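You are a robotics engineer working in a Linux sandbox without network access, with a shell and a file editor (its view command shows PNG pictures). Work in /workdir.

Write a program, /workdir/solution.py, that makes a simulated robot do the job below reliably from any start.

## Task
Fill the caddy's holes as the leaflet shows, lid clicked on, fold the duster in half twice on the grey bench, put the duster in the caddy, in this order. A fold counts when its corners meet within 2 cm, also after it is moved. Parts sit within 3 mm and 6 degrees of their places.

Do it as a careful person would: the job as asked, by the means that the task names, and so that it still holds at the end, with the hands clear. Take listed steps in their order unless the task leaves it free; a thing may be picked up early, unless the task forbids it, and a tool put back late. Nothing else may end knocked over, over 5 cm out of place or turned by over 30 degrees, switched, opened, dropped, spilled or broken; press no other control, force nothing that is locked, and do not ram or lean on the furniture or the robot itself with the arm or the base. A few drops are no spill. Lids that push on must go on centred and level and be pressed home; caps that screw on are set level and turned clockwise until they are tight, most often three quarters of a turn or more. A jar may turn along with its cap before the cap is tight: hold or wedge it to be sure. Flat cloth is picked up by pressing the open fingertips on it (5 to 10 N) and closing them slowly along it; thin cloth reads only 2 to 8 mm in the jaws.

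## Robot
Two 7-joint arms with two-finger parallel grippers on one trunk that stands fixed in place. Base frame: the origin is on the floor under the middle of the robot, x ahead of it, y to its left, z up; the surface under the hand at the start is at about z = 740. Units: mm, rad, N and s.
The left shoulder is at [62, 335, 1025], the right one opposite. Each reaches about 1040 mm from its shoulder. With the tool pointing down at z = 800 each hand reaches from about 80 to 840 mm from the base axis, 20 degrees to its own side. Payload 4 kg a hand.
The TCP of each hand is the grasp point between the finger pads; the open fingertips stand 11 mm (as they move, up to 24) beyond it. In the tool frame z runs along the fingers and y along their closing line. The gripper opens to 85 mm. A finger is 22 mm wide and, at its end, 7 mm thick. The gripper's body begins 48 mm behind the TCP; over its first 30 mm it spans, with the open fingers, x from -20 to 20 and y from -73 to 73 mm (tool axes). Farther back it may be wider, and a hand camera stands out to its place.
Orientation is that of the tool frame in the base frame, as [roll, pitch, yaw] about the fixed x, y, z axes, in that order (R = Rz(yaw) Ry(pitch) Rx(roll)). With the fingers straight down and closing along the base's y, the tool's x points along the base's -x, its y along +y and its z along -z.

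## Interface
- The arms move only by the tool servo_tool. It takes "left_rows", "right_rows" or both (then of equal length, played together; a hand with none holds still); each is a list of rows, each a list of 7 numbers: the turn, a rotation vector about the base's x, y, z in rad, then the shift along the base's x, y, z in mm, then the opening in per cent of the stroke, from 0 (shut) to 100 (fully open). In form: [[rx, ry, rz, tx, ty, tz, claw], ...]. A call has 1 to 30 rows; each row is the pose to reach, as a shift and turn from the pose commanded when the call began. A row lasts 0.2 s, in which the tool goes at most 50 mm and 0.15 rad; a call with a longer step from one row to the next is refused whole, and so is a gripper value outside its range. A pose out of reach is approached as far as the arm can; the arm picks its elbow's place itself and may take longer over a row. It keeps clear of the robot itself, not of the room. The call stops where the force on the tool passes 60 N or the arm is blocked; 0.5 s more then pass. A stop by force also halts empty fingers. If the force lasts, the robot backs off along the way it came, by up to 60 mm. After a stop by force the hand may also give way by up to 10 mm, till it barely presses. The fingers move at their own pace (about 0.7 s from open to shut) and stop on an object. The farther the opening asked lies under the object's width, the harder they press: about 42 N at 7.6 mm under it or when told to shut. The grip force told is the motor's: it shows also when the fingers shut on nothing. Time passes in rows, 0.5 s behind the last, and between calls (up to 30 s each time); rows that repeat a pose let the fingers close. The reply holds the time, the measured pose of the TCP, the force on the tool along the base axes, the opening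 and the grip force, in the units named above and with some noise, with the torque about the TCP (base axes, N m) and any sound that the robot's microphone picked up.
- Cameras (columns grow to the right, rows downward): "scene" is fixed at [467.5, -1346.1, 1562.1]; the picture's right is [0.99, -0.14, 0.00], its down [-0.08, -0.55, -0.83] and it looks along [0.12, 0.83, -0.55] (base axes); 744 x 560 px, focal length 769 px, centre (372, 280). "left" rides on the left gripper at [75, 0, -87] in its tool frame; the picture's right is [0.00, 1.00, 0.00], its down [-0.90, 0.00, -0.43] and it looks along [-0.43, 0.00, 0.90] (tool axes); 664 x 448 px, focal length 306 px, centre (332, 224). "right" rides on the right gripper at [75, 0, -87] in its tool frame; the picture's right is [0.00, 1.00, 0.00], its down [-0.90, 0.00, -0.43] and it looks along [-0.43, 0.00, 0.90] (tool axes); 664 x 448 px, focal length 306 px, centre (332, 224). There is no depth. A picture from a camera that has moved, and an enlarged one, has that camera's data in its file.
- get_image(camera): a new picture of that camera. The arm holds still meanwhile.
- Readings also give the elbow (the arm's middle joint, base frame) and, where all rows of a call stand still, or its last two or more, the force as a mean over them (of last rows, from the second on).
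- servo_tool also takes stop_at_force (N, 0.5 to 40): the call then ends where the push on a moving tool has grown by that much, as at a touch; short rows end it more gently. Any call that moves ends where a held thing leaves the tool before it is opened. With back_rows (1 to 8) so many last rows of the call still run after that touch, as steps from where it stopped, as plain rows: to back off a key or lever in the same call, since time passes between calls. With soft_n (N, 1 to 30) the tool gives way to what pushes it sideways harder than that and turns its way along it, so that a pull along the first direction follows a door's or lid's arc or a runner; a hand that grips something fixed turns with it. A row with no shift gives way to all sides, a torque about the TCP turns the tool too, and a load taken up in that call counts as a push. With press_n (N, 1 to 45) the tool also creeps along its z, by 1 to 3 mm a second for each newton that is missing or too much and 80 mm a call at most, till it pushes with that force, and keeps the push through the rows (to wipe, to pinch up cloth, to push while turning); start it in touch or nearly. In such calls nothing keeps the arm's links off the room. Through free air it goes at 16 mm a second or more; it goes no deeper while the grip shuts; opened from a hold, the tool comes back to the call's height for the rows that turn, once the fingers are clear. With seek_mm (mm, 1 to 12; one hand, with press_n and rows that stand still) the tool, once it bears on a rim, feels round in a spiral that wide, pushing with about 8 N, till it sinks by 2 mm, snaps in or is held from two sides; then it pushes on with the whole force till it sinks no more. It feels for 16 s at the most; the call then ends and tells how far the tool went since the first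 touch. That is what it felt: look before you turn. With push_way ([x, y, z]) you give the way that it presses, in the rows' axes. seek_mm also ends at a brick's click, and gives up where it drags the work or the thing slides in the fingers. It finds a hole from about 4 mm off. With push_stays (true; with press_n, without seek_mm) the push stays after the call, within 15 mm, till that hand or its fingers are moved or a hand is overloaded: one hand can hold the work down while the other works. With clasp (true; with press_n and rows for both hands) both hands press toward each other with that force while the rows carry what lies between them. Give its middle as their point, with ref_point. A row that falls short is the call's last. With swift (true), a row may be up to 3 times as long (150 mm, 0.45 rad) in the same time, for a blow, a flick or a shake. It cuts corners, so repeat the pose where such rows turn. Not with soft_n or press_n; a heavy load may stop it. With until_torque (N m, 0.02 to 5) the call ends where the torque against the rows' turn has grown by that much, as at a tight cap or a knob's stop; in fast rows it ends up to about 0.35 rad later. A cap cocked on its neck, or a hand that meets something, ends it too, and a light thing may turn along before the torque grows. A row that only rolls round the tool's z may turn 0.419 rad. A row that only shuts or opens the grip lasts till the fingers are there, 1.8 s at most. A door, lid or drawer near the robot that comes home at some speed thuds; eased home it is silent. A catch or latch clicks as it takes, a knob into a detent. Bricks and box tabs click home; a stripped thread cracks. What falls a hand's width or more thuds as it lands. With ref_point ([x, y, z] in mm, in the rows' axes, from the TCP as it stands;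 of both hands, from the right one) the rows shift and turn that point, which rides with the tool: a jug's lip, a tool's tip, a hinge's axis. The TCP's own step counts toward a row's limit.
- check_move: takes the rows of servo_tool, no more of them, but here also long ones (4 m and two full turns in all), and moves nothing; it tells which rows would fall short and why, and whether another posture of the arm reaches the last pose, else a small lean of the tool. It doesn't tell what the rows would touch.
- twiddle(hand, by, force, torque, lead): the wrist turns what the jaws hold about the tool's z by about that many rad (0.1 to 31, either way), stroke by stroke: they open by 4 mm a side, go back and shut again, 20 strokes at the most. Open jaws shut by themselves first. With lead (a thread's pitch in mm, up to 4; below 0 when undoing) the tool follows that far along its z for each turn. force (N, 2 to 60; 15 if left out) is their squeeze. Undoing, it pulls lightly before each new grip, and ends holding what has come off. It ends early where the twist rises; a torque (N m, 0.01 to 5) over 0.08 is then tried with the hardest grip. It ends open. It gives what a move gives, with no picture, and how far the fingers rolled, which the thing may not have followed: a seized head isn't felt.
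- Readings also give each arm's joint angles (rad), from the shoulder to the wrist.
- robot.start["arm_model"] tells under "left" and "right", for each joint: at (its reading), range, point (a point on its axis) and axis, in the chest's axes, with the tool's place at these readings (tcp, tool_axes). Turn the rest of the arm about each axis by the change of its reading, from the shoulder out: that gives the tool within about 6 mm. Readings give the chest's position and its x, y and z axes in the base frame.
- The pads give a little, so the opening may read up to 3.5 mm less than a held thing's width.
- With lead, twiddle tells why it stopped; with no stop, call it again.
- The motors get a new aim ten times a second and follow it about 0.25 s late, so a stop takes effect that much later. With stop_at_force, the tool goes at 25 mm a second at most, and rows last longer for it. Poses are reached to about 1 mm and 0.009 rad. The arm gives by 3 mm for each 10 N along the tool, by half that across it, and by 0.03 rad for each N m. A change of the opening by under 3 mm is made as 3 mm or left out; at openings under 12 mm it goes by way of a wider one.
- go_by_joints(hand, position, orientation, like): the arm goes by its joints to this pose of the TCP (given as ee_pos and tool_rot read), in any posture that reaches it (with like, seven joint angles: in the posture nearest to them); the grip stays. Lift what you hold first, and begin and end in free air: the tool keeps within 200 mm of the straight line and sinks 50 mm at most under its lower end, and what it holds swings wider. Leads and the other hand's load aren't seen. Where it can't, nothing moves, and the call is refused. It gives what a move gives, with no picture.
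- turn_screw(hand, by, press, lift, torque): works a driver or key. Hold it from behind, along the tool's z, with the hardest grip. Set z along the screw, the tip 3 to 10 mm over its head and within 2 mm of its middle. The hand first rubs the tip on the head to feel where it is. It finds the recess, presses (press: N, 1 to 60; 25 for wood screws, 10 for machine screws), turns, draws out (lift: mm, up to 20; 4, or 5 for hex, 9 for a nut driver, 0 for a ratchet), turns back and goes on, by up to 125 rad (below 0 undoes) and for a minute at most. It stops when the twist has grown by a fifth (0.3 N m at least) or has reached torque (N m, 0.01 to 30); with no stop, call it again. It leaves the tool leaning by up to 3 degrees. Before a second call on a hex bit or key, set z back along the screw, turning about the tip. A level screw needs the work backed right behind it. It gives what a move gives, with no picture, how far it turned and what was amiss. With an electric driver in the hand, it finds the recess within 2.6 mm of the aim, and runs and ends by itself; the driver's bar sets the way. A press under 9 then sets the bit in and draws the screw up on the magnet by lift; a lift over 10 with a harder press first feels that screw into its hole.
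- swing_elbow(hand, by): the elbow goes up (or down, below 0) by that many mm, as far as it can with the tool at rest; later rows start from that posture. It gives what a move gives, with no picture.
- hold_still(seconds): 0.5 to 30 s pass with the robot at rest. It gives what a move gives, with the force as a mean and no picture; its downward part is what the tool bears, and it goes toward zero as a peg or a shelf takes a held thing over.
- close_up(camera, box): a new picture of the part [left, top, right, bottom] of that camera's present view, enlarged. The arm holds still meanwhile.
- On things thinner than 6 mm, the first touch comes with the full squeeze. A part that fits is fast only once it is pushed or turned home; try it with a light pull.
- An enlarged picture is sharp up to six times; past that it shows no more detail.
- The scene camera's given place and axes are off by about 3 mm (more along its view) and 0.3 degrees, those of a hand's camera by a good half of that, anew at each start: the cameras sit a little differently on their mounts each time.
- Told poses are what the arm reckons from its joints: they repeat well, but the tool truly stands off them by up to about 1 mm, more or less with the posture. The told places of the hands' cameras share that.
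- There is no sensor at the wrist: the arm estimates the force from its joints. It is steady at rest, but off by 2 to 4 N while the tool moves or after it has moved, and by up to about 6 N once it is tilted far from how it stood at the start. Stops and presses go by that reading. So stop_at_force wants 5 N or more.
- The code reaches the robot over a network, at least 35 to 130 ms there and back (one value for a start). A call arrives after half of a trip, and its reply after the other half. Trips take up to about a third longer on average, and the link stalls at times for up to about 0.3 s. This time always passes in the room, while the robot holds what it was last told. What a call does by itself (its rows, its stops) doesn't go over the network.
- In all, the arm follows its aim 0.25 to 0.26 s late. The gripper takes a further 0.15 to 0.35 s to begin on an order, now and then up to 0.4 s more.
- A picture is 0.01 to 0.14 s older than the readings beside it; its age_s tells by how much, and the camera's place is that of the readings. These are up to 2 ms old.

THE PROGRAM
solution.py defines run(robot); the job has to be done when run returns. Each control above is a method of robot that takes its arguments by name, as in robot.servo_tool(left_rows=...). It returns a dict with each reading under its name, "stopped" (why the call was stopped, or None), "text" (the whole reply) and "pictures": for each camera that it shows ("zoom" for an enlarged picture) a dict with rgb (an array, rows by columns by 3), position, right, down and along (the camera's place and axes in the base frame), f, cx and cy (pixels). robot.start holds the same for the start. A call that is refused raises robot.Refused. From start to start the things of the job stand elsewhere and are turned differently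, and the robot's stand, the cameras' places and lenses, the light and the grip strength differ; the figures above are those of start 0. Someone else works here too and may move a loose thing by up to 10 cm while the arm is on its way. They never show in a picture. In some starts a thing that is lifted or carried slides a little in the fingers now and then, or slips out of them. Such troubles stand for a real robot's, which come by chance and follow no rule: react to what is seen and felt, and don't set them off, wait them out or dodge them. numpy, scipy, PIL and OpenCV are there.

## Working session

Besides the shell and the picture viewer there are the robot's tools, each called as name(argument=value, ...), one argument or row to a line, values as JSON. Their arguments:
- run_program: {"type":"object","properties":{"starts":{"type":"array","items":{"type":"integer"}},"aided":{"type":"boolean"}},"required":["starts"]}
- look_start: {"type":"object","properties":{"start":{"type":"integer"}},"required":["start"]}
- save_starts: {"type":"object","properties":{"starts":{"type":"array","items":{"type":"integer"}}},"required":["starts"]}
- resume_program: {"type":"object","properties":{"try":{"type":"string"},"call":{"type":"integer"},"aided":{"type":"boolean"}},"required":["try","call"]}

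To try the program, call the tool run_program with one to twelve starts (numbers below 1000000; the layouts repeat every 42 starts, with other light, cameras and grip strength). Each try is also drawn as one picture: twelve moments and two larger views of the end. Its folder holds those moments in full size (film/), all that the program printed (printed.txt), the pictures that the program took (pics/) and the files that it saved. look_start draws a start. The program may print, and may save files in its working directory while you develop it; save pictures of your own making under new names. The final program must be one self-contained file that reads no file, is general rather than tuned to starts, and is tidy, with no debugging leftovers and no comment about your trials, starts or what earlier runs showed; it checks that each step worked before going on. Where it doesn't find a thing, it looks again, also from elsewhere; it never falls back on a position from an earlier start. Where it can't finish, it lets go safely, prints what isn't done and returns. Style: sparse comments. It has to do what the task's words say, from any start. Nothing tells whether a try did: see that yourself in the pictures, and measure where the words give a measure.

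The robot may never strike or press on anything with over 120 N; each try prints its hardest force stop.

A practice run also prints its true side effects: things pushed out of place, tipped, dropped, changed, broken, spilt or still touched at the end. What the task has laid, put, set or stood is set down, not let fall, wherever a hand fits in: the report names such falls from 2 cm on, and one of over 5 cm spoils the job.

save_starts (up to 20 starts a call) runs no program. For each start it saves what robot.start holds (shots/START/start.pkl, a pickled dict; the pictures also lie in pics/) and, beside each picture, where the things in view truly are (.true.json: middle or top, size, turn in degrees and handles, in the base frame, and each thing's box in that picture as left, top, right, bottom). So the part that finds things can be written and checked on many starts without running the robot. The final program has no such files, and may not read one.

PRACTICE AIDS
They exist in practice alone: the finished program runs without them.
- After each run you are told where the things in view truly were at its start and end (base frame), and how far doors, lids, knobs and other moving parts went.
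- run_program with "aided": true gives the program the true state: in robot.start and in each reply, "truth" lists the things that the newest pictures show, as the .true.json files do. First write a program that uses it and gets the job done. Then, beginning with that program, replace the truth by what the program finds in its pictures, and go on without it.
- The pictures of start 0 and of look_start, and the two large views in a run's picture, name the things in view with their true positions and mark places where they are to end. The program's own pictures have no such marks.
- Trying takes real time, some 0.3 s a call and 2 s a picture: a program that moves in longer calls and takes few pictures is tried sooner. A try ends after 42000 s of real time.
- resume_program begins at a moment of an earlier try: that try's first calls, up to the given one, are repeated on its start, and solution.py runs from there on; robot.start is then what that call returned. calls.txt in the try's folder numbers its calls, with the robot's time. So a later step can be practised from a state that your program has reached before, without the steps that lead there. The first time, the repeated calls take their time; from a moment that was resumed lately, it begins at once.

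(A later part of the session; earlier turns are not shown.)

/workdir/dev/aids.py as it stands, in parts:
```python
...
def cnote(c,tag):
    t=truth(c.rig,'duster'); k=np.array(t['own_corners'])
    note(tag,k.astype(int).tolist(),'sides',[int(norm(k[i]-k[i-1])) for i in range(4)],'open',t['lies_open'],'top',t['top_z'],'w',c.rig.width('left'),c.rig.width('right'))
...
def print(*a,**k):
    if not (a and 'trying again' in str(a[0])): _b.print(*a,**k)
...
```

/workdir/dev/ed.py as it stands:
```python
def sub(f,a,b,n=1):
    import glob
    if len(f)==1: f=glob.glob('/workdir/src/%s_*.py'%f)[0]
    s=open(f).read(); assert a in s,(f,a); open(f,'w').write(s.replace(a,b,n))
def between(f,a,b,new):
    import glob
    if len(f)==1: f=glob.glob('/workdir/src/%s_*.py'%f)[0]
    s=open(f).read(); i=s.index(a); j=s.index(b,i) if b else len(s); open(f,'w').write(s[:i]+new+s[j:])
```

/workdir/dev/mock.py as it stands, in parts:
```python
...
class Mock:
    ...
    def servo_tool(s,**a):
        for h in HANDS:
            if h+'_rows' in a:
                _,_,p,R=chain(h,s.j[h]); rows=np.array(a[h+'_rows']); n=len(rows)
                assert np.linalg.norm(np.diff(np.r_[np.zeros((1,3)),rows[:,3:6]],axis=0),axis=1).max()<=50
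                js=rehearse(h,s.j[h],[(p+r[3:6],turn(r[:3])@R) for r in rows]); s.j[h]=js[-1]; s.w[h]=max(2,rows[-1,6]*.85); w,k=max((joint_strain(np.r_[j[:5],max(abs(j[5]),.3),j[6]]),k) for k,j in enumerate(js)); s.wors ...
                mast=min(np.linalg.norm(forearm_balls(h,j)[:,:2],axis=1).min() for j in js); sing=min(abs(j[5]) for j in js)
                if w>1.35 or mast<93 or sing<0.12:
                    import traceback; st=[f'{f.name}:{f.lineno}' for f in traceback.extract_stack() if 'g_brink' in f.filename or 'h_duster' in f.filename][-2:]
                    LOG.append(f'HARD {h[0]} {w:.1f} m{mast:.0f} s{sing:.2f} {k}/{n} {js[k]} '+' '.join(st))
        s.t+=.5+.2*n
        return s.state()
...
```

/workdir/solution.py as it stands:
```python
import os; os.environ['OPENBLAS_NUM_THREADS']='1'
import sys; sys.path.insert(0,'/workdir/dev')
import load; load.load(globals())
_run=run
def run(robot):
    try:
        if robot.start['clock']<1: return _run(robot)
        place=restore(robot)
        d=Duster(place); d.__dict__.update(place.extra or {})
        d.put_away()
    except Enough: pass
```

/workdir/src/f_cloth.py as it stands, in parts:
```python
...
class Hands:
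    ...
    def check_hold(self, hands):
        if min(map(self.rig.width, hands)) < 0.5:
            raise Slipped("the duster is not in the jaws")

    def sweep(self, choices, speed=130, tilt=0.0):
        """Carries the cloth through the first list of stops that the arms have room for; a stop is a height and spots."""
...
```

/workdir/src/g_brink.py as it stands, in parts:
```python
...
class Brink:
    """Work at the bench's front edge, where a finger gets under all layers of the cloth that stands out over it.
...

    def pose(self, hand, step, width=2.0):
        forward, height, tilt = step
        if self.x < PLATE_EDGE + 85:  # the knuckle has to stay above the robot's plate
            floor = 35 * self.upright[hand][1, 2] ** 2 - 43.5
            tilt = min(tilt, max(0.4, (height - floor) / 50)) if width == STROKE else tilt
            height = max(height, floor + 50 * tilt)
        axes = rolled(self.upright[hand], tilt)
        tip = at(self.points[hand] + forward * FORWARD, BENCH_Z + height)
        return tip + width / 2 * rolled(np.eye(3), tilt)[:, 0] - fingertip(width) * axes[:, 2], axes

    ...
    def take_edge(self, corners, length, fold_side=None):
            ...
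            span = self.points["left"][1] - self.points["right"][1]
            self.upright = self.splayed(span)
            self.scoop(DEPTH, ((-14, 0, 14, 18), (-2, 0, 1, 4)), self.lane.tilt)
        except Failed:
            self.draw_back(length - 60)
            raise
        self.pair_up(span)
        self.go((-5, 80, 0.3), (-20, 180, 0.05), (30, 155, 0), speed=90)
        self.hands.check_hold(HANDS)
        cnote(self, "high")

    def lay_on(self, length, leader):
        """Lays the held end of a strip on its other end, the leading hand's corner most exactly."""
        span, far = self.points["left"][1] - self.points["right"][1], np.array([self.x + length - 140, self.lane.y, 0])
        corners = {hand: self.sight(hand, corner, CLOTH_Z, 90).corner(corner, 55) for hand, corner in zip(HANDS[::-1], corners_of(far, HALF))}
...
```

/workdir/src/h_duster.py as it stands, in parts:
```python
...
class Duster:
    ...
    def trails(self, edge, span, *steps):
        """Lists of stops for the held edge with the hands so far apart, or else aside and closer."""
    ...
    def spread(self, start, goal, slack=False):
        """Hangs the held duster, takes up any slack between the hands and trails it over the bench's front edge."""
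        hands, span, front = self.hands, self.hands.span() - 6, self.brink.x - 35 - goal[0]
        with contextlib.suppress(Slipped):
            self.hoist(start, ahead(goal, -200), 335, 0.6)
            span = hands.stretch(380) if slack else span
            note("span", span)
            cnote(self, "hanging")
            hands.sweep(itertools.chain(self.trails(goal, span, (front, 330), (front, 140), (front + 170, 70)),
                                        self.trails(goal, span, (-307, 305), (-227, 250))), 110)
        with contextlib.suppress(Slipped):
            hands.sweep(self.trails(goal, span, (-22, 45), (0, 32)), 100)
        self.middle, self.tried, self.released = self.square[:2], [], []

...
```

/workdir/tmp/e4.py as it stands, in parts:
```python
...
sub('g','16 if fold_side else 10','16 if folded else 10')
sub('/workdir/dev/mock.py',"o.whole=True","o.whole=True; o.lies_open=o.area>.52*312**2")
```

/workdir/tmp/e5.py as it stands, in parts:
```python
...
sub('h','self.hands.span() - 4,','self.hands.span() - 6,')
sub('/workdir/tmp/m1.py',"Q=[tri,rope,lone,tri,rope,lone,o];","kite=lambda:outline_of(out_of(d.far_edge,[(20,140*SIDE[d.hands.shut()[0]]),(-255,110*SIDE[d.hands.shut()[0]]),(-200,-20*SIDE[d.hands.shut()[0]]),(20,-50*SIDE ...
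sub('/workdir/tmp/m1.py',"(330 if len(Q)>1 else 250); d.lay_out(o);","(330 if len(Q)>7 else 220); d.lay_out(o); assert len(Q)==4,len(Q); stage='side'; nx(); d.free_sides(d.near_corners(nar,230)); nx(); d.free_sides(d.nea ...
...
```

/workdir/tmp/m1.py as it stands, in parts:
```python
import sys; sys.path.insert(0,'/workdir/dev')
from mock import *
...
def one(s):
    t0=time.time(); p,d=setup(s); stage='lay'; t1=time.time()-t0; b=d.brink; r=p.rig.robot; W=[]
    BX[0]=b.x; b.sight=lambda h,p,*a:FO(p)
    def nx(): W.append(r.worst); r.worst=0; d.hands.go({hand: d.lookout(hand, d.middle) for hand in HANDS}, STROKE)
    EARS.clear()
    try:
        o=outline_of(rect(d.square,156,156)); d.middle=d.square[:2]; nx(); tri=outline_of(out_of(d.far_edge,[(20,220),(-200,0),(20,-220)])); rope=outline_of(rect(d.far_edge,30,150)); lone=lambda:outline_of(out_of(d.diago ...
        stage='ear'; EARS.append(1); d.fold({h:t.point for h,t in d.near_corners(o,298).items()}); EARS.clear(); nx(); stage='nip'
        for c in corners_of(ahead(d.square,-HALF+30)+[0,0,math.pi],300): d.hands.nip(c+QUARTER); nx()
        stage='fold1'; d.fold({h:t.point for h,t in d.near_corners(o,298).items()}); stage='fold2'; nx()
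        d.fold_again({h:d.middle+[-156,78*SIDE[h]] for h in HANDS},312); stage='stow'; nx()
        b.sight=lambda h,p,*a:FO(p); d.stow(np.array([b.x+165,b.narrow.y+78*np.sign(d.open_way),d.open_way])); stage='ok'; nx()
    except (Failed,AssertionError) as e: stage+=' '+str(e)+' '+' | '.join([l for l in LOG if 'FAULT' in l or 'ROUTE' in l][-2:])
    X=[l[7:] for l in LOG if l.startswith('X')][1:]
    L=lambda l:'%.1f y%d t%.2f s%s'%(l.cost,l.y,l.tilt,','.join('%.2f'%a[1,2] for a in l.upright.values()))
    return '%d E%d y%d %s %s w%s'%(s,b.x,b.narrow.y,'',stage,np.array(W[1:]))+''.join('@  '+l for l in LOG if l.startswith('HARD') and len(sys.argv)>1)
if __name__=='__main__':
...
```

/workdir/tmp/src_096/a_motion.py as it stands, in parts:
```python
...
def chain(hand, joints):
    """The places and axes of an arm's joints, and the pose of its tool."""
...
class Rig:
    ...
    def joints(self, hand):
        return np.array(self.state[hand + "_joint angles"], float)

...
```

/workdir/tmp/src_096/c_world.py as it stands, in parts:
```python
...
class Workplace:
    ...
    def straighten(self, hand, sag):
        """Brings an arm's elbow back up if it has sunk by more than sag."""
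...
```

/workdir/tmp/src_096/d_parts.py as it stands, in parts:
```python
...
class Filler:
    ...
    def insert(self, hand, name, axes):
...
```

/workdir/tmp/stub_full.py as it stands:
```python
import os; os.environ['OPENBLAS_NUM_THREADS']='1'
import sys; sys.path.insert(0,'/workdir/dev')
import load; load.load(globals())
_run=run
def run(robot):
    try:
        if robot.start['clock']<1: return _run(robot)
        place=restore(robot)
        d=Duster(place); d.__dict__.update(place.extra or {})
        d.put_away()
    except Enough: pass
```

```bash
cd /workdir && awk '$1>=443 && $1<=461' runs/096_start3/trace.txt | grep -v close_up | sed 's/ C\[\[.*//; s/{.*}//; s/F\[[^]]*\]//g; s/  */ /g' | cut -c1-230; grep -n "460 t882" runs/096_start3/notes.txt | cut -c1-110 | sed -n '1,3p;10,11p;19,20p'; sed -n 175,314p src/a_motion.py | grep -n "def unwind" -A16
```

```text
443 t836.3 (1876s) servo_tool l [252.1 154.5 873. ] hd-57 lean[ 0. -0.] w3.2 J[ 0.5 0.2 -0.2 2.3 0.1 0.6 0.2] r [ 252. -118.4 873.4] hd57 lean[ 0. -0.] w2.7 J[ 0.8 0.2 -0.1 2.3 0. 0.6 0.1] 
444 t838.8 (1877s) servo_tool l [253.8 154.6 873.5] hd-88 lean[11. 17.] w3.2 J[ 0.9 0.3 -0.3 2.2 0.5 0.9 -0. ] r [ 253.7 -117.5 874.6] hd89 lean[ 11. -10.] w2.7 J[ 1. 0.3 -0.1 2.2 0.4 0.7 0.1] 
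445 t841.4 (1879s) go_by_joints l [253.3 155.2 873.3] hd-88 lean[11. 17.] w3.2 J[ 0.4 0.5 -1. 2.2 0.8 1.1 -0.3] 
446 t844.4 (1881s) go_by_joints r [ 252.7 -117.8 874.2] hd89 lean[ 11. -10.] w2.7 J[ 0.3 0.5 -1. 2.2 0.8 1. -0.4] 
447 t846.7 (1883s) servo_tool l [370.6 140.9 811.9] hd-88 lean[ 8. 17.] w3.2 J[ 0.3 0.7 -0.8 2. 1. 1. -0.2] r [ 375.6 -121.4 811. ] hd90 lean[ 9. -10.] w2.7 J[ 0.2 0.7 -0.8 2.1 1. 0.9 -0.1] 
448 t848.0 (1884s) servo_tool l [370.6 142.4 778. ] hd-88 lean[ 8. 17.] w3.2 J[ 0.3 0.8 -0.7 2. 1.1 1. -0.2] r [ 376.1 -121.8 778.2] hd90 lean[ 9. -10.] w2.7 J[ 0.2 0.8 -0.8 2.1 1.1 0.9 -0.2] 
449 t849.1 (1886s) servo_tool l [372. 140.9 770.6] hd-87 lean[ 8. 17.] w3.2 J[ 0.3 0.8 -0.7 2. 1.1 1. -0.2] r [ 375.8 -121.9 770.5] hd90 lean[ 9. -10.] w2.7 J[ 0.2 0.8 -0.8 2.1 1.1 0.9 -0.2] 
450 t850.3 (1889s) servo_tool l [371.9 140.5 767.2] hd-87 lean[ 8. 17.] w2.7 J[ 0.3 0.8 -0.7 2. 1.1 1. -0.3] r [ 376.1 -122.1 765.7] hd90 lean[ 9. -10.] w2.7 J[ 0.3 0.8 -0.8 2.1 1.1 0.9 -0.2] 
451 t854.7 (1904s) servo_tool l [232.2 150.1 766.2] hd-89 lean[ 9. 17.] w3.6 J[ 0.6 0.8 -0.7 2.3 1.1 0.8 -0.7] r [ 232.5 -113.2 764.9] hd89 lean[ 9. -10.] w3.6 J[ 0.6 0.8 -0.8 2.3 1.2 0.8 -0.8] 
452 t856.4 (1907s) servo_tool l [231.5 150.9 803.2] hd-89 lean[ 8. 17.] w3.2 J[ 0.5 0.7 -0.8 2.3 0.9 0.9 -0.6] r [ 230.2 -113.6 801.9] hd89 lean[ 8. -10.] w2.7 J[ 0.5 0.7 -0.9 2.3 1. 0.8 -0.6] 
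453 t858.1 (1908s) servo_tool l [207.7 157. 792.6] hd-87 lean[23. 18.] w70.4 J[ 1. 0.7 -0.6 2.4 1.1 0.9 -1.1] r [ 207.8 -119.1 793.5] hd88 lean[ 23. -10.] w70.4 J[ 1. 0.7 -0.7 2.4 1.2 0.9 -1.2] 
456 t862.1 (1912s) servo_tool l [237.5 143.1 744.7] hd-87 lean[22. 18.] w85.2 J[ 1.6 0.8 0.4 2.4 0.8 0.3 -0.6] r [ 236.7 -104.2 743.2] hd88 lean[ 23. -10.] w85.2 J[ 1. 0.8 -0.5 2.4 1.4 0.8 -1.3] 
457 t865.2 (1919s) servo_tool l [244. 142.5 769.3] hd-87 lean[22. 17.] w85.2 J[ 1.6 0.7 0.3 2.4 0.7 0.4 -0.5] r [ 242.5 -103.5 769.3] hd88 lean[ 22. -10.] w85.2 J[ 0.9 0.7 -0.6 2.4 1.3 0.8 -1.1] 
458 t871.4 (1936s) servo_tool l [208. 137.9 768.8] hd-86 lean[22. 18.] w6.8 J[ 1.7 0.7 0.4 2.4 0.5 0.4 -0.4] r [ 203.6 -101.6 768. ] hd88 lean[ 23. -10.] w7.1 J[ 1. 0.8 -0.6 2.4 1.3 0.8 -1.2] 
459 t875.1 (1953s) servo_tool l [247.7 139.7 918.8] hd-90 lean[ 0. 17.] w1.5 J[1.2 0.3 0.3 2.1 0.1 1.1 0.6] r [ 247.5 -102.1 919. ] hd90 lean[ -0. -10.] w1.5 J[ 0.2 0.4 -1. 2. 0.5 1.1 0.1] 
460 t881.7 (1983s) servo_tool l [ 564.7 -106.2 1096.1] hd-166 lean[ -5. -34.] w1.5 J[ 0.6 0.7 0.3 0.8 -0.8 1.5 2.6] r [ 318.9 -186. 1097.3] hd15 lean[-3. 11.] w1.5 J[-1.5 0.1 -1.9 1.8 -0.1 1.4 -0.1] 
461 t886.5 (2001s) servo_tool l [567.9 50.7 790. ] hd-166 lean[0. 0.] w1.5 J[ 0.7 0.9 0.4 1.3 -0.4 1. 2.7] r [323.4 -10.6 789.2] hd14 lean[ 0. -0.] w1.5 J[-1.8 -0.8 -2.3 1.9 -0.8 0.8 0.2] 
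250:[460 t882] hang [[592, -149, 766], [306, -177, 765], [291, -188, 1074], [587, -126, 1067]] sides [301, 287
251:[460 t882] FAULT gap 10.93 2 16
252:[460 t882] FAULT left 221.78 [ 0.49  0.19  0.24  2.34 -2.27  0.36  4.8 ] 18 21
126:    def unwind(self, hand, pos, axes, posture=None):
127-        """Goes to a pose by the joints, into a posture or else with the elbow up."""
128-        posture = plain_posture(hand, pos, axes) if posture is None else posture
129-        self.call("go_by_joints", hand=hand, position=[float(p) for p in pos], like=posture.tolist(),
130-                  orientation=[float(a) for a in Rotation.from_matrix(axes).as_euler("xyz")])
131-
132-    def is_at(self, hand, pos, axes, within=6.0):
133-        return norm(self.pos(hand) - pos) < within and Rotation.from_matrix(self.axes(hand) @ axes.T).magnitude() < 0.05
134-
135-    def view_of(self, camera, picture):
136-        view = View(picture, self.cast.get(camera))
137-        if camera in HANDS:
138-            view.ride(self.pos(camera), self.axes(camera), self.width(camera), self.mount[camera])
139-            self.lens.setdefault(camera, view)
140-        return view
```

```bash
cd /workdir && python3 - <<'E'
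import sys; sys.path.insert(0,'/workdir/dev')
from ed import *
sub('h','''            hands.sweep(itertools.chain(self.trails(goal, span, (front, 330), (front, 140), (front + 170, 70)),
                                        self.trails(goal, span, (-307, 305), (-227, 250))), 110)
''','''            over_edge = self.trails(goal, span, (front + 30, 330), (front, 290), (front, 140), (front + 170, 70))
            on_bench = self.trails(goal, span, (-307, 305), (-227, 250))
            hands.sweep(on_bench if self.brink.is_tight() else itertools.chain(over_edge, on_bench), 110)
''')
sub('h','(front + 30, 330), (front, 290), (front, 140)','(front, 330), (front, 140)')
sub('g','if self.x < PLATE_EDGE + 85:','if self.is_tight():')
sub('g','''    def pose(self, hand, step''','''    def is_tight(self):
        return self.x < PLATE_EDGE + 85

    def pose(self, hand, step''')
sub('g','''        self.hands.check_hold(HANDS)
        cnote(self, "high")
''','''        self.hands.check_hold(HANDS)
        for hand in HANDS:
            if self.lane is self.wide and self.rig.joints(hand)[2] > 0:  # the elbow has swung inward
                self.place.straighten(hand, 0)
        cnote(self, "high")
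''')
sub('/workdir/dev/mock.py',"sing=min(abs(j[5]) for j in js)","sing=min(abs(j[5]) for j in js); s.j1=min(getattr(s,'j1',9),min(j[1] for j in js))")
sub('/workdir/tmp/m1.py',"W.append(r.worst); r.worst=0;","W.append(r.worst); r.worst=0; J.append(getattr(r,'j1',9)); r.j1=9;")
sub('/workdir/tmp/m1.py',"W=[]","W=[]; J=[]")
sub('/workdir/tmp/m1.py',"b.narrow.y,'',stage","b.narrow.y,'j1 %.2f:%d'%(min(J[1:]+[9]),np.argmin(J[1:]+[9])),stage")
E
python3 tmp/m1.py | sed 's/ w\[.*//' | paste -sd'|' | cut -c1-3000
```

```text
0 E415 y0 j1 0.12:8 ok|1 E215 y0 j1 -0.01:8 ok|2 E465 y0 j1 0.12:8 ok|3 E215 y0 j1 -0.01:8 ok|4 E365 y0 j1 0.05:0 ok|5 E315 y0 j1 0.08:0 ok|6 E315 y0 j1 0.08:0 ok|7 E265 y0 j1 0.07:0 ok|8 E415 y0 j1 0.12:8 ok|9 E215 y0 j1 -0.01:8 ok|10 E315 y0 j1 0.08:0 ok|11 E415 y0 j1 0.12:8 ok|12 E265 y0 j1 0.03:8 ok|13 E365 y0 j1 0.05:0 ok|14 E415 y0 j1 0.12:8 ok|15 E465 y0 j1 0.12:8 ok|16 E315 y0 j1 0.08:0 ok|17 E315 y0 j1 -0.00:0 ok|18 E215 y0 j1 -0.01:8 ok|19 E265 y0 j1 0.07:0 ok|20 E365 y40 j1 0.06:0 ok|21 E315 y0 j1 0.08:0 ok|22 E365 y40 j1 0.06:0 ok|23 E315 y0 j1 0.08:0 ok|24 E365 y100 j1 0.08:0 ok|25 E415 y0 j1 0.12:8 ok|26 E365 y0 j1 0.05:0 ok|27 E315 y0 j1 0.08:0 ok|28 E365 y0 j1 0.05:0 ok|29 E265 y0 j1 0.07:0 ok|30 E365 y0 j1 0.05:0 ok|31 E265 y60 j1 -0.05:0 ok|32 E265 y0 j1 0.07:0 ok|33 E465 y0 j1 0.12:8 ok|34 E315 y0 j1 0.06:4 ok|35 E415 y0 j1 0.12:8 ok|36 E315 y-60 j1 0.09:0 ok|37 E315 y0 j1 0.08:0 ok|38 E315 y0 j1 0.03:0 ok|39 E215 y0 j1 -0.01:8 ok|40 E365 y0 j1 0.08:0 ok|41 E365 y0 j1 0.05:0 ok
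```

```bash
cd /workdir && cat > tmp/w8.py <<'E'
import sys; sys.path.insert(0,'/workdir/tmp'); sys.argv=sys.argv[:1]
import m1
from m1 import *
t0=Brink.take_edge
def job(a):
    s,H=a
    def te(self,*a):
        t0(self,*a)
        if self.lane is self.wide:
            for h in H: self.place.straighten(h,0)
    Brink.take_edge=te
    return str(H)+one(s)[:150]
import multiprocessing as mp
print('\n'.join(mp.Pool(2).map(job,[(s,H) for s in (1,3,9,18) for H in (['left'],['right'])])))
E
python3 tmp/w8.py
```

```text
['left']1 E215 y0 j1 -0.01:8 ok w[1.3 0.7 0.2 1.  0.1 0.  1.  1.3 0.2]
['right']1 E215 y0 j1 -0.01:8 ok w[1.3 0.7 0.2 1.  0.1 0.1 1.  1.3 0.2]
['left']3 E215 y0 j1 -0.01:8 ok w[1.2 0.6 0.4 0.9 0.  0.1 1.  1.3 0.4]
['right']3 E215 y0 j1 -0.01:8 ok w[1.2 0.6 0.4 0.9 0.1 0.1 1.  1.3 0.4]
['left']9 E215 y0 j1 -0.01:8 ok w[1.1 0.6 0.3 1.  0.  0.1 1.  1.3 0.3]
['right']9 E215 y0 j1 -0.01:8 ok w[1.1 0.6 0.3 1.  0.1 0.1 1.  1.3 0.3]
['left']18 E215 y0 j1 -0.01:8 ok w[1.1 0.4 0.3 0.9 0.  0.1 1.  1.3 0.2]
['right']18 E215 y0 j1 -0.01:8 ok w[1.1 0.4 0.3 0.9 0.1 0.1 1.  1.3 0.2]
```

```bash
cd /workdir && python3 dev/build.py tmp/built.py; cp tmp/stub_full.py solution.py; cat dev/load.py
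```

```text
undefined set()
twice []
2657 lines, longest 149
import glob
G={'__name__':'sol'}
def load(g):
    for f in sorted(glob.glob('/workdir/src/*.py')):
        exec(compile(open(f).read(),f,'exec'),g)
    exec(compile(open('/workdir/dev/aids.py').read(),'aids','exec'),g)
```

run_program(
  starts=[211,213,219,228,249,236,230,246,231,243,241,234],
  aided=true,
)

```text
start 211: the program ran to its end; ended at 1028 s after 505 calls; force stops 0; side effects: none; picture: runs/097_start211/film.png
truly, at the start (base frame, mm): wooden caddy middle [483.0, -292.0, 757.0], turned -150.0 degrees; blue polish can middle [358.0, 429.0, 761.0], turned 18.0 degrees; white lime stick middle [307.0, -53.0, 768.0], turned 26.0 degrees; red rouge bar middle [380.0, 207.0, 771.0], turned 18.0 degrees; dabbing brush middle [380.0, 87.0, 781.0], turned -98.0 degrees; can lid middle [354.0, 290.0, 745.0], turned 33.0 degrees; duster middle [529.0, 172.0, 762.0], its own corners [[542.0, 270.0, 741.0], [531.0, 190.0, 740.0], [505.0, 30.0, 741.0], [576.0, 129.0, 741.0]], 21% lying open; grey bench top [575.0, -130.0, 740.0], turned -90.0 degrees; caddy top [504.0, -328.0, 746.0], turned -150.0 degrees; leaflet middle [790.0, -214.0, 873.0], turned -90.0 degrees
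truly, at the end (base frame, mm): wooden caddy middle [483.0, -291.0, 757.0], turned -150.0 degrees; blue polish can middle [489.0, -156.0, 767.0], turned -42.0 degrees; white lime stick middle [432.0, -189.0, 774.0], turned 14.0 degrees; red rouge bar middle [388.0, -216.0, 777.0], turned 31.0 degrees; dabbing brush middle [347.0, -239.0, 788.0], turned -129.0 degrees; can lid middle [489.0, -156.0, 786.0], turned 13.0 degrees; duster middle [313.0, -16.0, 747.0], its own corners [[376.0, 67.0, 741.0], [310.0, -61.0, 761.0], [382.0, 62.0, 750.0], [365.0, 70.0, 756.0]], 26% lying open; grey bench top [575.0, -130.0, 740.0], turned -90.0 degrees; caddy top [504.0, -327.0, 746.0], turned -150.0 degrees
filled | 0:0.17 C 0.41 k2 0.45 k1 0.58 k0 0.33 0:0.31 C 0.50 0:0.58 C 0.75 0:0.78 SIDE 0.54 0:0.58 C 0.72 0:0.73 1:16 C 0.66 0:0.69 SIDE 0.70 0:0.70 1:16 (5) (17) 2:145

start 213: the program ran to its end; ended at 781 s after 372 calls; force stops 0; side effects: none; picture: runs/097_start213/film.png
truly, at the start (base frame, mm): wooden caddy middle [450.0, -322.0, 757.0], turned -63.0 degrees; blue polish can middle [492.0, 36.0, 761.0], turned -165.0 degrees; white lime stick middle [416.0, 9.0, 768.0], turned -13.0 degrees; red rouge bar middle [379.0, 295.0, 771.0], turned -24.0 degrees; dabbing brush middle [316.0, 66.0, 781.0], turned -57.0 degrees; can lid middle [271.0, 341.0, 745.0], turned -16.0 degrees; duster middle [559.0, 255.0, 759.0], its own corners [[562.0, 352.0, 741.0], [559.0, 275.0, 740.0], [546.0, 114.0, 741.0], [571.0, 152.0, 770.0]], 18% lying open; grey bench top [575.0, -80.0, 740.0], turned -90.0 degrees; caddy top [488.0, -303.0, 746.0], turned -63.0 degrees; leaflet middle [801.0, 1.0, 873.0], turned -90.0 degrees
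truly, at the end (base frame, mm): wooden caddy middle [447.0, -323.0, 757.0], turned -63.0 degrees; blue polish can middle [313.0, -307.0, 767.0], turned 161.0 degrees; white lime stick middle [343.0, -367.0, 774.0], turned -121.0 degrees; red rouge bar middle [365.0, -412.0, 777.0], turned -153.0 degrees; dabbing brush middle [386.0, -454.0, 787.0], turned -179.0 degrees; can lid middle [313.0, -307.0, 786.0], turned -19.0 degrees; duster middle [486.0, -289.0, 749.0], its own corners [[520.0, -196.0, 747.0], [516.0, -194.0, 747.0], [518.0, -194.0, 748.0], [524.0, -201.0, 750.0]], 27% lying open; grey bench top [575.0, -80.0, 740.0], turned -90.0 degrees; caddy top [484.0, -304.0, 746.0], turned -63.0 degrees
filled | 0:0.16 C 0.22 L 0.23 k2 0.27 L 0.23 k2 0.42 0:0.49 C 0.75 0:0.80 1:7 (10) (2) 2:13 (11) 3:11 (9)

start 219: the program ran to its end; ended at 861 s after 395 calls; force stops 1, the hardest at 60 N; side effects: none; picture: runs/097_start219/film.png
truly, at the start (base frame, mm): wooden caddy middle [483.0, -251.0, 757.0], turned -87.0 degrees; blue polish can middle [348.0, 57.0, 761.0], turned -163.0 degrees; white lime stick middle [497.0, -37.0, 768.0], turned 73.0 degrees; red rouge bar middle [359.0, 214.0, 771.0], turned 29.0 degrees; dabbing brush middle [322.0, 408.0, 781.0], turned 83.0 degrees; can lid middle [352.0, 298.0, 745.0], turned -135.0 degrees; duster middle [532.0, 301.0, 761.0], its own corners [[612.0, 407.0, 741.0], [559.0, 329.0, 741.0], [394.0, 231.0, 741.0], [544.0, 284.0, 760.0]], 23% lying open; grey bench top [575.0, -30.0, 740.0], turned -90.0 degrees; caddy top [525.0, -249.0, 746.0], turned -87.0 degrees; leaflet middle [817.0, -118.0, 873.0], turned -91.0 degrees
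truly, at the end (base frame, mm): wooden caddy middle [457.0, -243.0, 757.0], turned -119.0 degrees; blue polish can middle [395.0, -123.0, 767.0], turned 167.0 degrees; white lime stick middle [362.0, -181.0, 774.0], turned 103.0 degrees; red rouge bar middle [337.0, -225.0, 777.0], turned 61.0 degrees; dabbing brush middle [314.0, -266.0, 787.0], turned 106.0 degrees; can lid middle [395.0, -123.0, 786.0], turned -150.0 degrees; duster middle [495.0, 21.0, 746.0], its own corners [[382.0, -33.0, 751.0], [343.0, 148.0, 741.0], [555.0, 163.0, 742.0], [537.0, -21.0, 746.0]], 59% lying open; grey bench top [575.0, -30.0, 740.0], turned -90.0 degrees; caddy top [494.0, -264.0, 746.0], turned -119.0 degrees
filled | 0:0.19 C 0.40 k2 0.60 0:0.61 N 0:0.61 N 0:0.61 C 0.66 0:0.71 C 0.72 0:0.74 C 0.72 0:0.74 C 0.71 0:0.74 N 0:0.76 SIDE 0.65 k0 0.49 k2 0.59 0:0.59

start 228: the program ran to its end; ended at 751 s after 396 calls; force stops 0; side effects: none; picture: runs/097_start228/film.png
truly, at the start (base frame, mm): wooden caddy middle [540.0, -494.0, 757.0], turned 109.0 degrees; blue polish can middle [394.0, -135.0, 761.0], turned -161.0 degrees; white lime stick middle [549.0, -147.0, 768.0], turned -119.0 degrees; red rouge bar middle [270.0, 267.0, 771.0], turned -6.0 degrees; dabbing brush middle [490.0, -75.0, 781.0], turned -70.0 degrees; can lid middle [410.0, 236.0, 745.0], turned 80.0 degrees; duster middle [508.0, 274.0, 761.0], its own corners [[519.0, 379.0, 741.0], [500.0, 291.0, 741.0], [454.0, 133.0, 741.0], [568.0, 261.0, 741.0]], 21% lying open; grey bench top [575.0, -80.0, 740.0], turned -90.0 degrees; caddy top [500.0, -508.0, 746.0], turned 109.0 degrees
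truly, at the end (base frame, mm): wooden caddy middle [540.0, -494.0, 757.0], turned 109.0 degrees; blue polish can middle [671.0, -527.0, 767.0], turned 143.0 degrees; white lime stick middle [649.0, -465.0, 774.0], turned 155.0 degrees; red rouge bar middle [632.0, -416.0, 777.0], turned -161.0 degrees; dabbing brush middle [616.0, -372.0, 788.0], turned -172.0 degrees; can lid middle [671.0, -527.0, 786.0], turned -5.0 degrees; duster middle [535.0, 31.0, 751.0], its own corners [[433.0, 17.0, 741.0], [629.0, 163.0, 743.0], [377.0, 33.0, 741.0], [584.0, -126.0, 741.0]], 46% lying open; grey bench top [575.0, -80.0, 740.0], turned -90.0 degrees; caddy top [500.0, -508.0, 746.0], turned 109.0 degrees
filled | 0:0.18 C 0.29 k2 0.32 k2 0.25 L 0.25 k2 0.30 0:0.30 C 0.34 k2 0.44 k1 0.50 k0 0.40 k2 0.51 k1 0.66 k0 0.44 0:0.44

start 249: the program ran to its end; ended at 898 s after 443 calls; force stops 0; side effects: none; picture: runs/097_start249/film.png
truly, at the start (base frame, mm): wooden caddy middle [499.0, -478.0, 757.0], turned -100.0 degrees; blue polish can middle [417.0, -125.0, 761.0], turned -47.0 degrees; white lime stick middle [308.0, 132.0, 768.0], turned 114.0 degrees; red rouge bar middle [374.0, 300.0, 771.0], turned -8.0 degrees; dabbing brush middle [461.0, 2.0, 781.0], turned -59.0 degrees; can lid middle [283.0, -113.0, 745.0], turned -51.0 degrees; duster middle [464.0, 259.0, 758.0], its own corners [[536.0, 334.0, 741.0], [492.0, 290.0, 740.0], [449.0, 149.0, 741.0], [513.0, 219.0, 746.0]], 24% lying open; grey bench top [575.0, -80.0, 740.0], turned -90.0 degrees; caddy top [541.0, -486.0, 746.0], turned -100.0 degrees; leaflet middle [775.0, -102.0, 873.0], turned -96.0 degrees
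truly, at the end (base frame, mm): wooden caddy middle [499.0, -478.0, 757.0], turned -100.0 degrees; blue polish can middle [402.0, -384.0, 767.0], turned -88.0 degrees; white lime stick middle [389.0, -451.0, 774.0], turned -46.0 degrees; red rouge bar middle [381.0, -500.0, 777.0], turned 170.0 degrees; dabbing brush middle [372.0, -546.0, 787.0], turned 155.0 degrees; can lid middle [402.0, -384.0, 786.0], turned -17.0 degrees; duster middle [477.0, 6.0, 746.0], its own corners [[627.0, -134.0, 750.0], [420.0, -131.0, 741.0], [351.0, 141.0, 741.0], [610.0, 110.0, 741.0]], 74% lying open; grey bench top [575.0, -80.0, 740.0], turned -90.0 degrees; caddy top [541.0, -486.0, 746.0], turned -100.0 degrees
filled | 0:0.21 C 0.19 L 0.22 k2 0.38 k1 0.72 k0 0.63 0:0.62 C 0.54 0:0.57 C 0.65 0:0.68 C 0.61 0:0.63 C 0.61 0:0.63 SIDE 0.57 k0 0.30 L 0.33 k2 0.26 k2 0.67 0:0.74

start 236: the program ran to its end; ended at 470 s after 258 calls; force stops 0; side effects: none; picture: runs/097_start236/film.png
truly, at the start (base frame, mm): wooden caddy middle [656.0, -497.0, 757.0], turned -2.0 degrees; blue polish can middle [482.0, 422.0, 761.0], turned -179.0 degrees; white lime stick middle [414.0, 66.0, 768.0], turned 133.0 degrees; red rouge bar middle [525.0, 193.0, 771.0], turned -103.0 degrees; dabbing brush middle [629.0, -212.0, 781.0], turned -138.0 degrees; can lid middle [573.0, -86.0, 745.0], turned 132.0 degrees; duster middle [642.0, 245.0, 762.0], its own corners [[668.0, 331.0, 741.0], [650.0, 245.0, 741.0], [655.0, 102.0, 741.0], [587.0, 260.0, 768.0]], 24% lying open; grey bench top [725.0, -130.0, 740.0], turned -90.0 degrees; caddy top [658.0, -455.0, 746.0], turned -2.0 degrees; leaflet middle [858.0, -71.0, 873.0], turned -72.0 degrees
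truly, at the end (base frame, mm): wooden caddy middle [666.0, -551.0, 757.0], turned -2.0 degrees; blue polish can middle [588.0, -661.0, 767.0], turned 66.0 degrees; white lime stick middle [655.0, -663.0, 774.0], turned 86.0 degrees; red rouge bar middle [706.0, -666.0, 777.0], turned -91.0 degrees; dabbing brush middle [708.0, -571.0, 757.0], turned -109.0 degrees; can lid middle [588.0, -661.0, 786.0], turned 98.0 degrees; duster middle [642.0, 245.0, 762.0], its own corners [[668.0, 331.0, 741.0], [650.0, 245.0, 741.0], [655.0, 102.0, 741.0], [587.0, 260.0, 768.0]], 24% lying open; grey bench top [725.0, -130.0, 740.0], turned -90.0 degrees; caddy top [668.0, -509.0, 746.0], turned -2.0 degrees
Stopping: the brush was not found.
Not done: the brush is not in its place.
Not done: the duster does not lie folded twice in the caddy.

start 230: the program ran to its end; ended at 19 s after 14 calls; force stops 0; side effects: none; picture: runs/097_start230/film.png
truly, at the start (base frame, mm): wooden caddy middle [638.0, -248.0, 757.0], turned -13.0 degrees; blue polish can middle [571.0, 301.0, 761.0], turned 152.0 degrees; white lime stick middle [444.0, -249.0, 768.0], turned -126.0 degrees; red rouge bar middle [466.0, -28.0, 771.0], turned 93.0 degrees; dabbing brush middle [399.0, 73.0, 781.0], turned 84.0 degrees; can lid middle [470.0, 69.0, 745.0], turned 23.0 degrees; duster middle [672.0, 145.0, 761.0], its own corners [[709.0, 241.0, 741.0], [679.0, 152.0, 741.0], [629.0, -1.0, 741.0], [728.0, 90.0, 741.0]], 22% lying open; grey bench top [725.0, -130.0, 740.0], turned -90.0 degrees; caddy top [648.0, -207.0, 746.0], turned -13.0 degrees
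truly, at the end (base frame, mm): wooden caddy middle [638.0, -248.0, 757.0], turned -13.0 degrees; blue polish can middle [571.0, 301.0, 761.0], turned 152.0 degrees; white lime stick middle [444.0, -249.0, 768.0], turned -126.0 degrees; red rouge bar middle [466.0, -28.0, 771.0], turned 93.0 degrees; dabbing brush middle [399.0, 73.0, 781.0], turned 84.0 degrees; can lid middle [470.0, 69.0, 745.0], turned 23.0 degrees; duster middle [672.0, 145.0, 761.0], its own corners [[709.0, 241.0, 741.0], [679.0, 152.0, 741.0], [629.0, -1.0, 741.0], [728.0, 90.0, 741.0]], 22% lying open; grey bench top [725.0, -130.0, 740.0], turned -90.0 degrees; caddy top [648.0, -207.0, 746.0], turned -13.0 degrees
Stopping: the bench and the leaflet were not found.
Not done: the can is not in its place.
Not done: the lid is not in its place.
Not done: the stick is not in its place.
Not done: the bar is not in its place.
Not done: the brush is not in its place.
Not done: the duster does not lie folded twice in the caddy.

start 246: the program ran to its end; ended at 873 s after 422 calls; force stops 0; side effects: none; picture: runs/097_start246/film.png
truly, at the start (base frame, mm): wooden caddy middle [602.0, 183.0, 757.0], turned 97.0 degrees; blue polish can middle [483.0, 890.0, 761.0], turned 72.0 degrees; white lime stick middle [364.0, 531.0, 768.0], turned 57.0 degrees; red rouge bar middle [418.0, 550.0, 771.0], turned 159.0 degrees; dabbing brush middle [444.0, 453.0, 781.0], turned 71.0 degrees; can lid middle [380.0, 361.0, 745.0], turned -123.0 degrees; duster middle [615.0, 596.0, 761.0], its own corners [[632.0, 700.0, 741.0], [619.0, 618.0, 740.0], [566.0, 457.0, 741.0], [653.0, 569.0, 744.0]], 20% lying open; grey bench top [675.0, 320.0, 740.0], turned -90.0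 degrees; caddy top [560.0, 178.0, 746.0], turned 97.0 degrees
truly, at the end (base frame, mm): wooden caddy middle [602.0, 183.0, 757.0], turned 97.0 degrees; blue polish can middle [722.0, 122.0, 767.0], turned 3.0 degrees; white lime stick middle [715.0, 189.0, 774.0], turned -56.0 degrees; red rouge bar middle [710.0, 239.0, 777.0], turned 7.0 degrees; dabbing brush middle [704.0, 285.0, 788.0], turned -27.0 degrees; can lid middle [722.0, 122.0, 786.0], turned -13.0 degrees; duster middle [550.0, -122.0, 745.0], its own corners [[588.0, -193.0, 751.0], [628.0, 22.0, 742.0], [395.0, -2.0, 741.0], [430.0, -147.0, 741.0]], 62% lying open; grey bench top [675.0, 320.0, 740.0], turned -90.0 degrees; caddy top [560.0, 178.0, 746.0], turned 97.0 degrees; brass pill box middle [485.0, -740.0, 751.0], turned -90.0 degrees; brown mailer left inner wall middle [473.0, -833.0, 741.0], turned to 0.0 degrees (shut 90.0, open 0.0); copper napkin ring middle [610.0, -795.0, 753.0], turned -90.0 degrees; brown mailer left wall top middle [473.0, -865.0, 741.0], turned to 0.0 degrees (shut 90.0, open 0.0); brown mailer left front ear middle [386.0, -904.0, 741.0], turned to -0.0 degrees (shut 90.0, open 0.0); brown mailer left outer wall middle [473.0, -898.0, 741.0], turned to -0.0 degrees (shut 90.0, open 0.0)
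truly, parts that move: brown mailer left inner wall turns from 90 (shut) to 0 (open) degrees: 0 at the start, 0 to 0 on the way, 0 at the end; brown mailer left wall top turns from 90 (shut) to 0 (open) degrees: 0 at the start, 0 to 0 on the way, 0 at the end; brown mailer left front ear turns from 90 (shut) to 0 (open) degrees: -0 at the start, -0 to -0 on the way, -0 at the end; brown mailer left outer wall turns from 90 (shut) to 0 (open) degrees: -0 at the start, -0 to -0 on the way, -0 at the end
filled | 0:0.17 L 0.37 k2 0.25 L 0.32 k2 0.32 0:0.35 C 0.30 L 0.38 k2 0.40 k1 0.71 0:0.73 N 0:0.73 N 0:0.70 SIDE 0.57 k0 0.52 k2 0.37 0:0.37 C 0.42 k2 0.57 0:0.60

start 231: the program ran to its end; ended at 762 s after 387 calls; force stops 0; side effects: none; picture: runs/097_start231/film.png
truly, at the start (base frame, mm): wooden caddy middle [560.0, -427.0, 757.0], turned -147.0 degrees; blue polish can middle [440.0, 119.0, 761.0], turned -165.0 degrees; white lime stick middle [455.0, -145.0, 768.0], turned 70.0 degrees; red rouge bar middle [416.0, -15.0, 771.0], turned 55.0 degrees; dabbing brush middle [384.0, -122.0, 781.0], turned -94.0 degrees; can lid middle [436.0, 245.0, 745.0], turned -158.0 degrees; duster middle [651.0, 141.0, 760.0], its own corners [[682.0, 242.0, 741.0], [663.0, 145.0, 741.0], [612.0, 3.0, 741.0], [648.0, 116.0, 756.0]], 19% lying open; grey bench top [675.0, -180.0, 740.0], turned -90.0 degrees; caddy top [583.0, -462.0, 746.0], turned -147.0 degrees
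truly, at the end (base frame, mm): wooden caddy middle [560.0, -427.0, 757.0], turned -147.0 degrees; white lime stick middle [505.0, -328.0, 774.0], turned 74.0 degrees; red rouge bar middle [463.0, -356.0, 777.0], turned 33.0 degrees; dabbing brush middle [423.0, -382.0, 787.0], turned -93.0 degrees; can lid middle [561.0, -292.0, 786.0], turned 174.0 degrees; duster middle [598.0, -464.0, 749.0], its own corners [[694.0, -487.0, 756.0], [691.0, -482.0, 754.0], [686.0, -486.0, 761.0], [693.0, -493.0, 748.0]], 27% lying open; grey bench top [675.0, -180.0, 740.0], turned -90.0 degrees; caddy top [583.0, -462.0, 746.0], turned -147.0 degrees
filled | 0:0.17 C 0.18 L 0.20 k2 0.44 k1 0.62 k0 0.40 0:0.43 C 0.76 0:0.76 1:6 (11) (3) 2:8 (7) 3:16 (13)

start 243: the program ran to its end; ended at 1088 s after 525 calls; force stops 0; side effects: none; picture: runs/097_start243/film.png
truly, at the start (base frame, mm): wooden caddy middle [681.0, -348.0, 757.0], turned 53.0 degrees; blue polish can middle [727.0, 16.0, 761.0], turned -17.0 degrees; white lime stick middle [579.0, 333.0, 768.0], turned 76.0 degrees; red rouge bar middle [582.0, 438.0, 771.0], turned -30.0 degrees; dabbing brush middle [749.0, -136.0, 781.0], turned -166.0 degrees; can lid middle [528.0, 145.0, 745.0], turned -60.0 degrees; duster middle [735.0, 197.0, 760.0], its own corners [[776.0, 290.0, 741.0], [751.0, 196.0, 741.0], [661.0, 64.0, 741.0], [723.0, 159.0, 767.0]], 23% lying open; grey bench top [825.0, -30.0, 740.0], turned -90.0 degrees; caddy top [647.0, -323.0, 746.0], turned 53.0 degrees
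truly, at the end (base frame, mm): wooden caddy middle [680.0, -347.0, 757.0], turned 54.0 degrees; blue polish can middle [726.0, -473.0, 767.0], turned -70.0 degrees; white lime stick middle [766.0, -421.0, 774.0], turned 70.0 degrees; red rouge bar middle [797.0, -379.0, 777.0], turned -126.0 degrees; dabbing brush middle [824.0, -341.0, 787.0], turned -157.0 degrees; can lid middle [726.0, -473.0, 786.0], turned -61.0 degrees; duster middle [662.0, -322.0, 748.0], its own corners [[756.0, -305.0, 748.0], [754.0, -304.0, 747.0], [757.0, -309.0, 747.0], [751.0, -300.0, 750.0]], 27% lying open; grey bench top [825.0, -30.0, 740.0], turned -90.0 degrees; caddy top [646.0, -322.0, 746.0], turned 54.0 degrees
filled | 0:0.19 C 0.38 k2 0.54 0:0.55 N 0:0.54 N 0:0.55 C 0.29 L 0.34 k2 0.46 k1 0.73 k0 0.46 0:0.45 C 0.73 0:0.74 1:26 C 0.65 0:0.67 1:12 (9) (2) 2:8 (10) 3:11 (12)

start 241: the program ran to its end; ended at 978 s after 483 calls; force stops 0; side effects: none; picture: runs/097_start241/film.png
truly, at the start (base frame, mm): wooden caddy middle [543.0, -253.0, 757.0], turned 149.0 degrees; blue polish can middle [403.0, 465.0, 761.0], turned 119.0 degrees; white lime stick middle [424.0, -7.0, 768.0], turned -137.0 degrees; red rouge bar middle [343.0, 193.0, 771.0], turned 42.0 degrees; dabbing brush middle [384.0, 259.0, 781.0], turned 177.0 degrees; can lid middle [344.0, 324.0, 745.0], turned -123.0 degrees; duster middle [596.0, 313.0, 756.0], its own corners [[651.0, 397.0, 741.0], [606.0, 327.0, 741.0], [526.0, 171.0, 741.0], [570.0, 310.0, 788.0]], 26% lying open; grey bench top [625.0, -30.0, 740.0], turned -90.0 degrees; caddy top [522.0, -289.0, 746.0], turned 149.0 degrees
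truly, at the end (base frame, mm): wooden caddy middle [543.0, -252.0, 757.0], turned 149.0 degrees; blue polish can middle [665.0, -193.0, 767.0], turned 57.0 degrees; white lime stick middle [609.0, -159.0, 774.0], turned 140.0 degrees; red rouge bar middle [565.0, -133.0, 777.0], turned -31.0 degrees; dabbing brush middle [524.0, -109.0, 787.0], turned 162.0 degrees; can lid middle [665.0, -193.0, 786.0], turned 118.0 degrees; duster middle [485.0, 98.0, 743.0], its own corners [[570.0, -52.0, 763.0], [343.0, -47.0, 748.0], [352.0, 263.0, 746.0], [560.0, 234.0, 742.0]], 77% lying open; grey bench top [625.0, -30.0, 740.0], turned -90.0 degrees; caddy top [522.0, -288.0, 746.0], turned 149.0 degrees
filled | 0:0.22 C 0.49 0:0.51 C 0.82 0:0.86 1:29 (2) (10) 2:37 (17) 3:105 L 0.26 k2 0.21 L 0.28 k2 0.21 L 0.21 k2 0.18 0:0.21 C 0.21 L 0.22 k2 0.36 k1 0.77 0:0.77

start 234: the program ran to its end; ended at 1104 s after 538 calls; force stops 0; side effects: none; picture: runs/097_start234/film.png
truly, at the start (base frame, mm): wooden caddy middle [606.0, -165.0, 757.0], turned 7.0 degrees; blue polish can middle [503.0, 173.0, 761.0], turned -154.0 degrees; white lime stick middle [637.0, 44.0, 768.0], turned -60.0 degrees; red rouge bar middle [403.0, 431.0, 771.0], turned 58.0 degrees; dabbing brush middle [473.0, 107.0, 781.0], turned -86.0 degrees; can lid middle [541.0, 413.0, 745.0], turned 152.0 degrees; duster middle [673.0, 290.0, 757.0], its own corners [[674.0, 405.0, 741.0], [678.0, 315.0, 741.0], [660.0, 153.0, 741.0], [730.0, 259.0, 768.0]], 23% lying open; caddy top [601.0, -123.0, 746.0], turned 7.0 degrees
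truly, at the end (base frame, mm): wooden caddy middle [606.0, -165.0, 757.0], turned 7.0 degrees; blue polish can middle [545.0, -285.0, 767.0], turned 119.0 degrees; white lime stick middle [612.0, -278.0, 774.0], turned -83.0 degrees; red rouge bar middle [662.0, -273.0, 777.0], turned -83.0 degrees; dabbing brush middle [708.0, -267.0, 787.0], turned -125.0 degrees; can lid middle [545.0, -285.0, 786.0], turned 38.0 degrees; duster middle [636.0, 279.0, 749.0], its own corners [[667.0, 122.0, 743.0], [466.0, 191.0, 741.0], [637.0, 342.0, 741.0], [675.0, 299.0, 758.0]], 52% lying open; grey bench top [725.0, 20.0, 740.0], turned -90.0 degrees; caddy top [601.0, -123.0, 746.0], turned 7.0 degrees
filled | 0:0.20 C 0.40 k2 0.36 k1 0.75 0:0.76 EAR 0:1.00 1:32 (2) (28) (28) C 0.74 0:0.77 1:71 C 0.21 L 0.18 k2 0.25 L 0.21 k2 0.23 0:0.23 L 0.22 k2 0.27 k2 0.50 k1 0.56 k0 0.52 0:0.51
```

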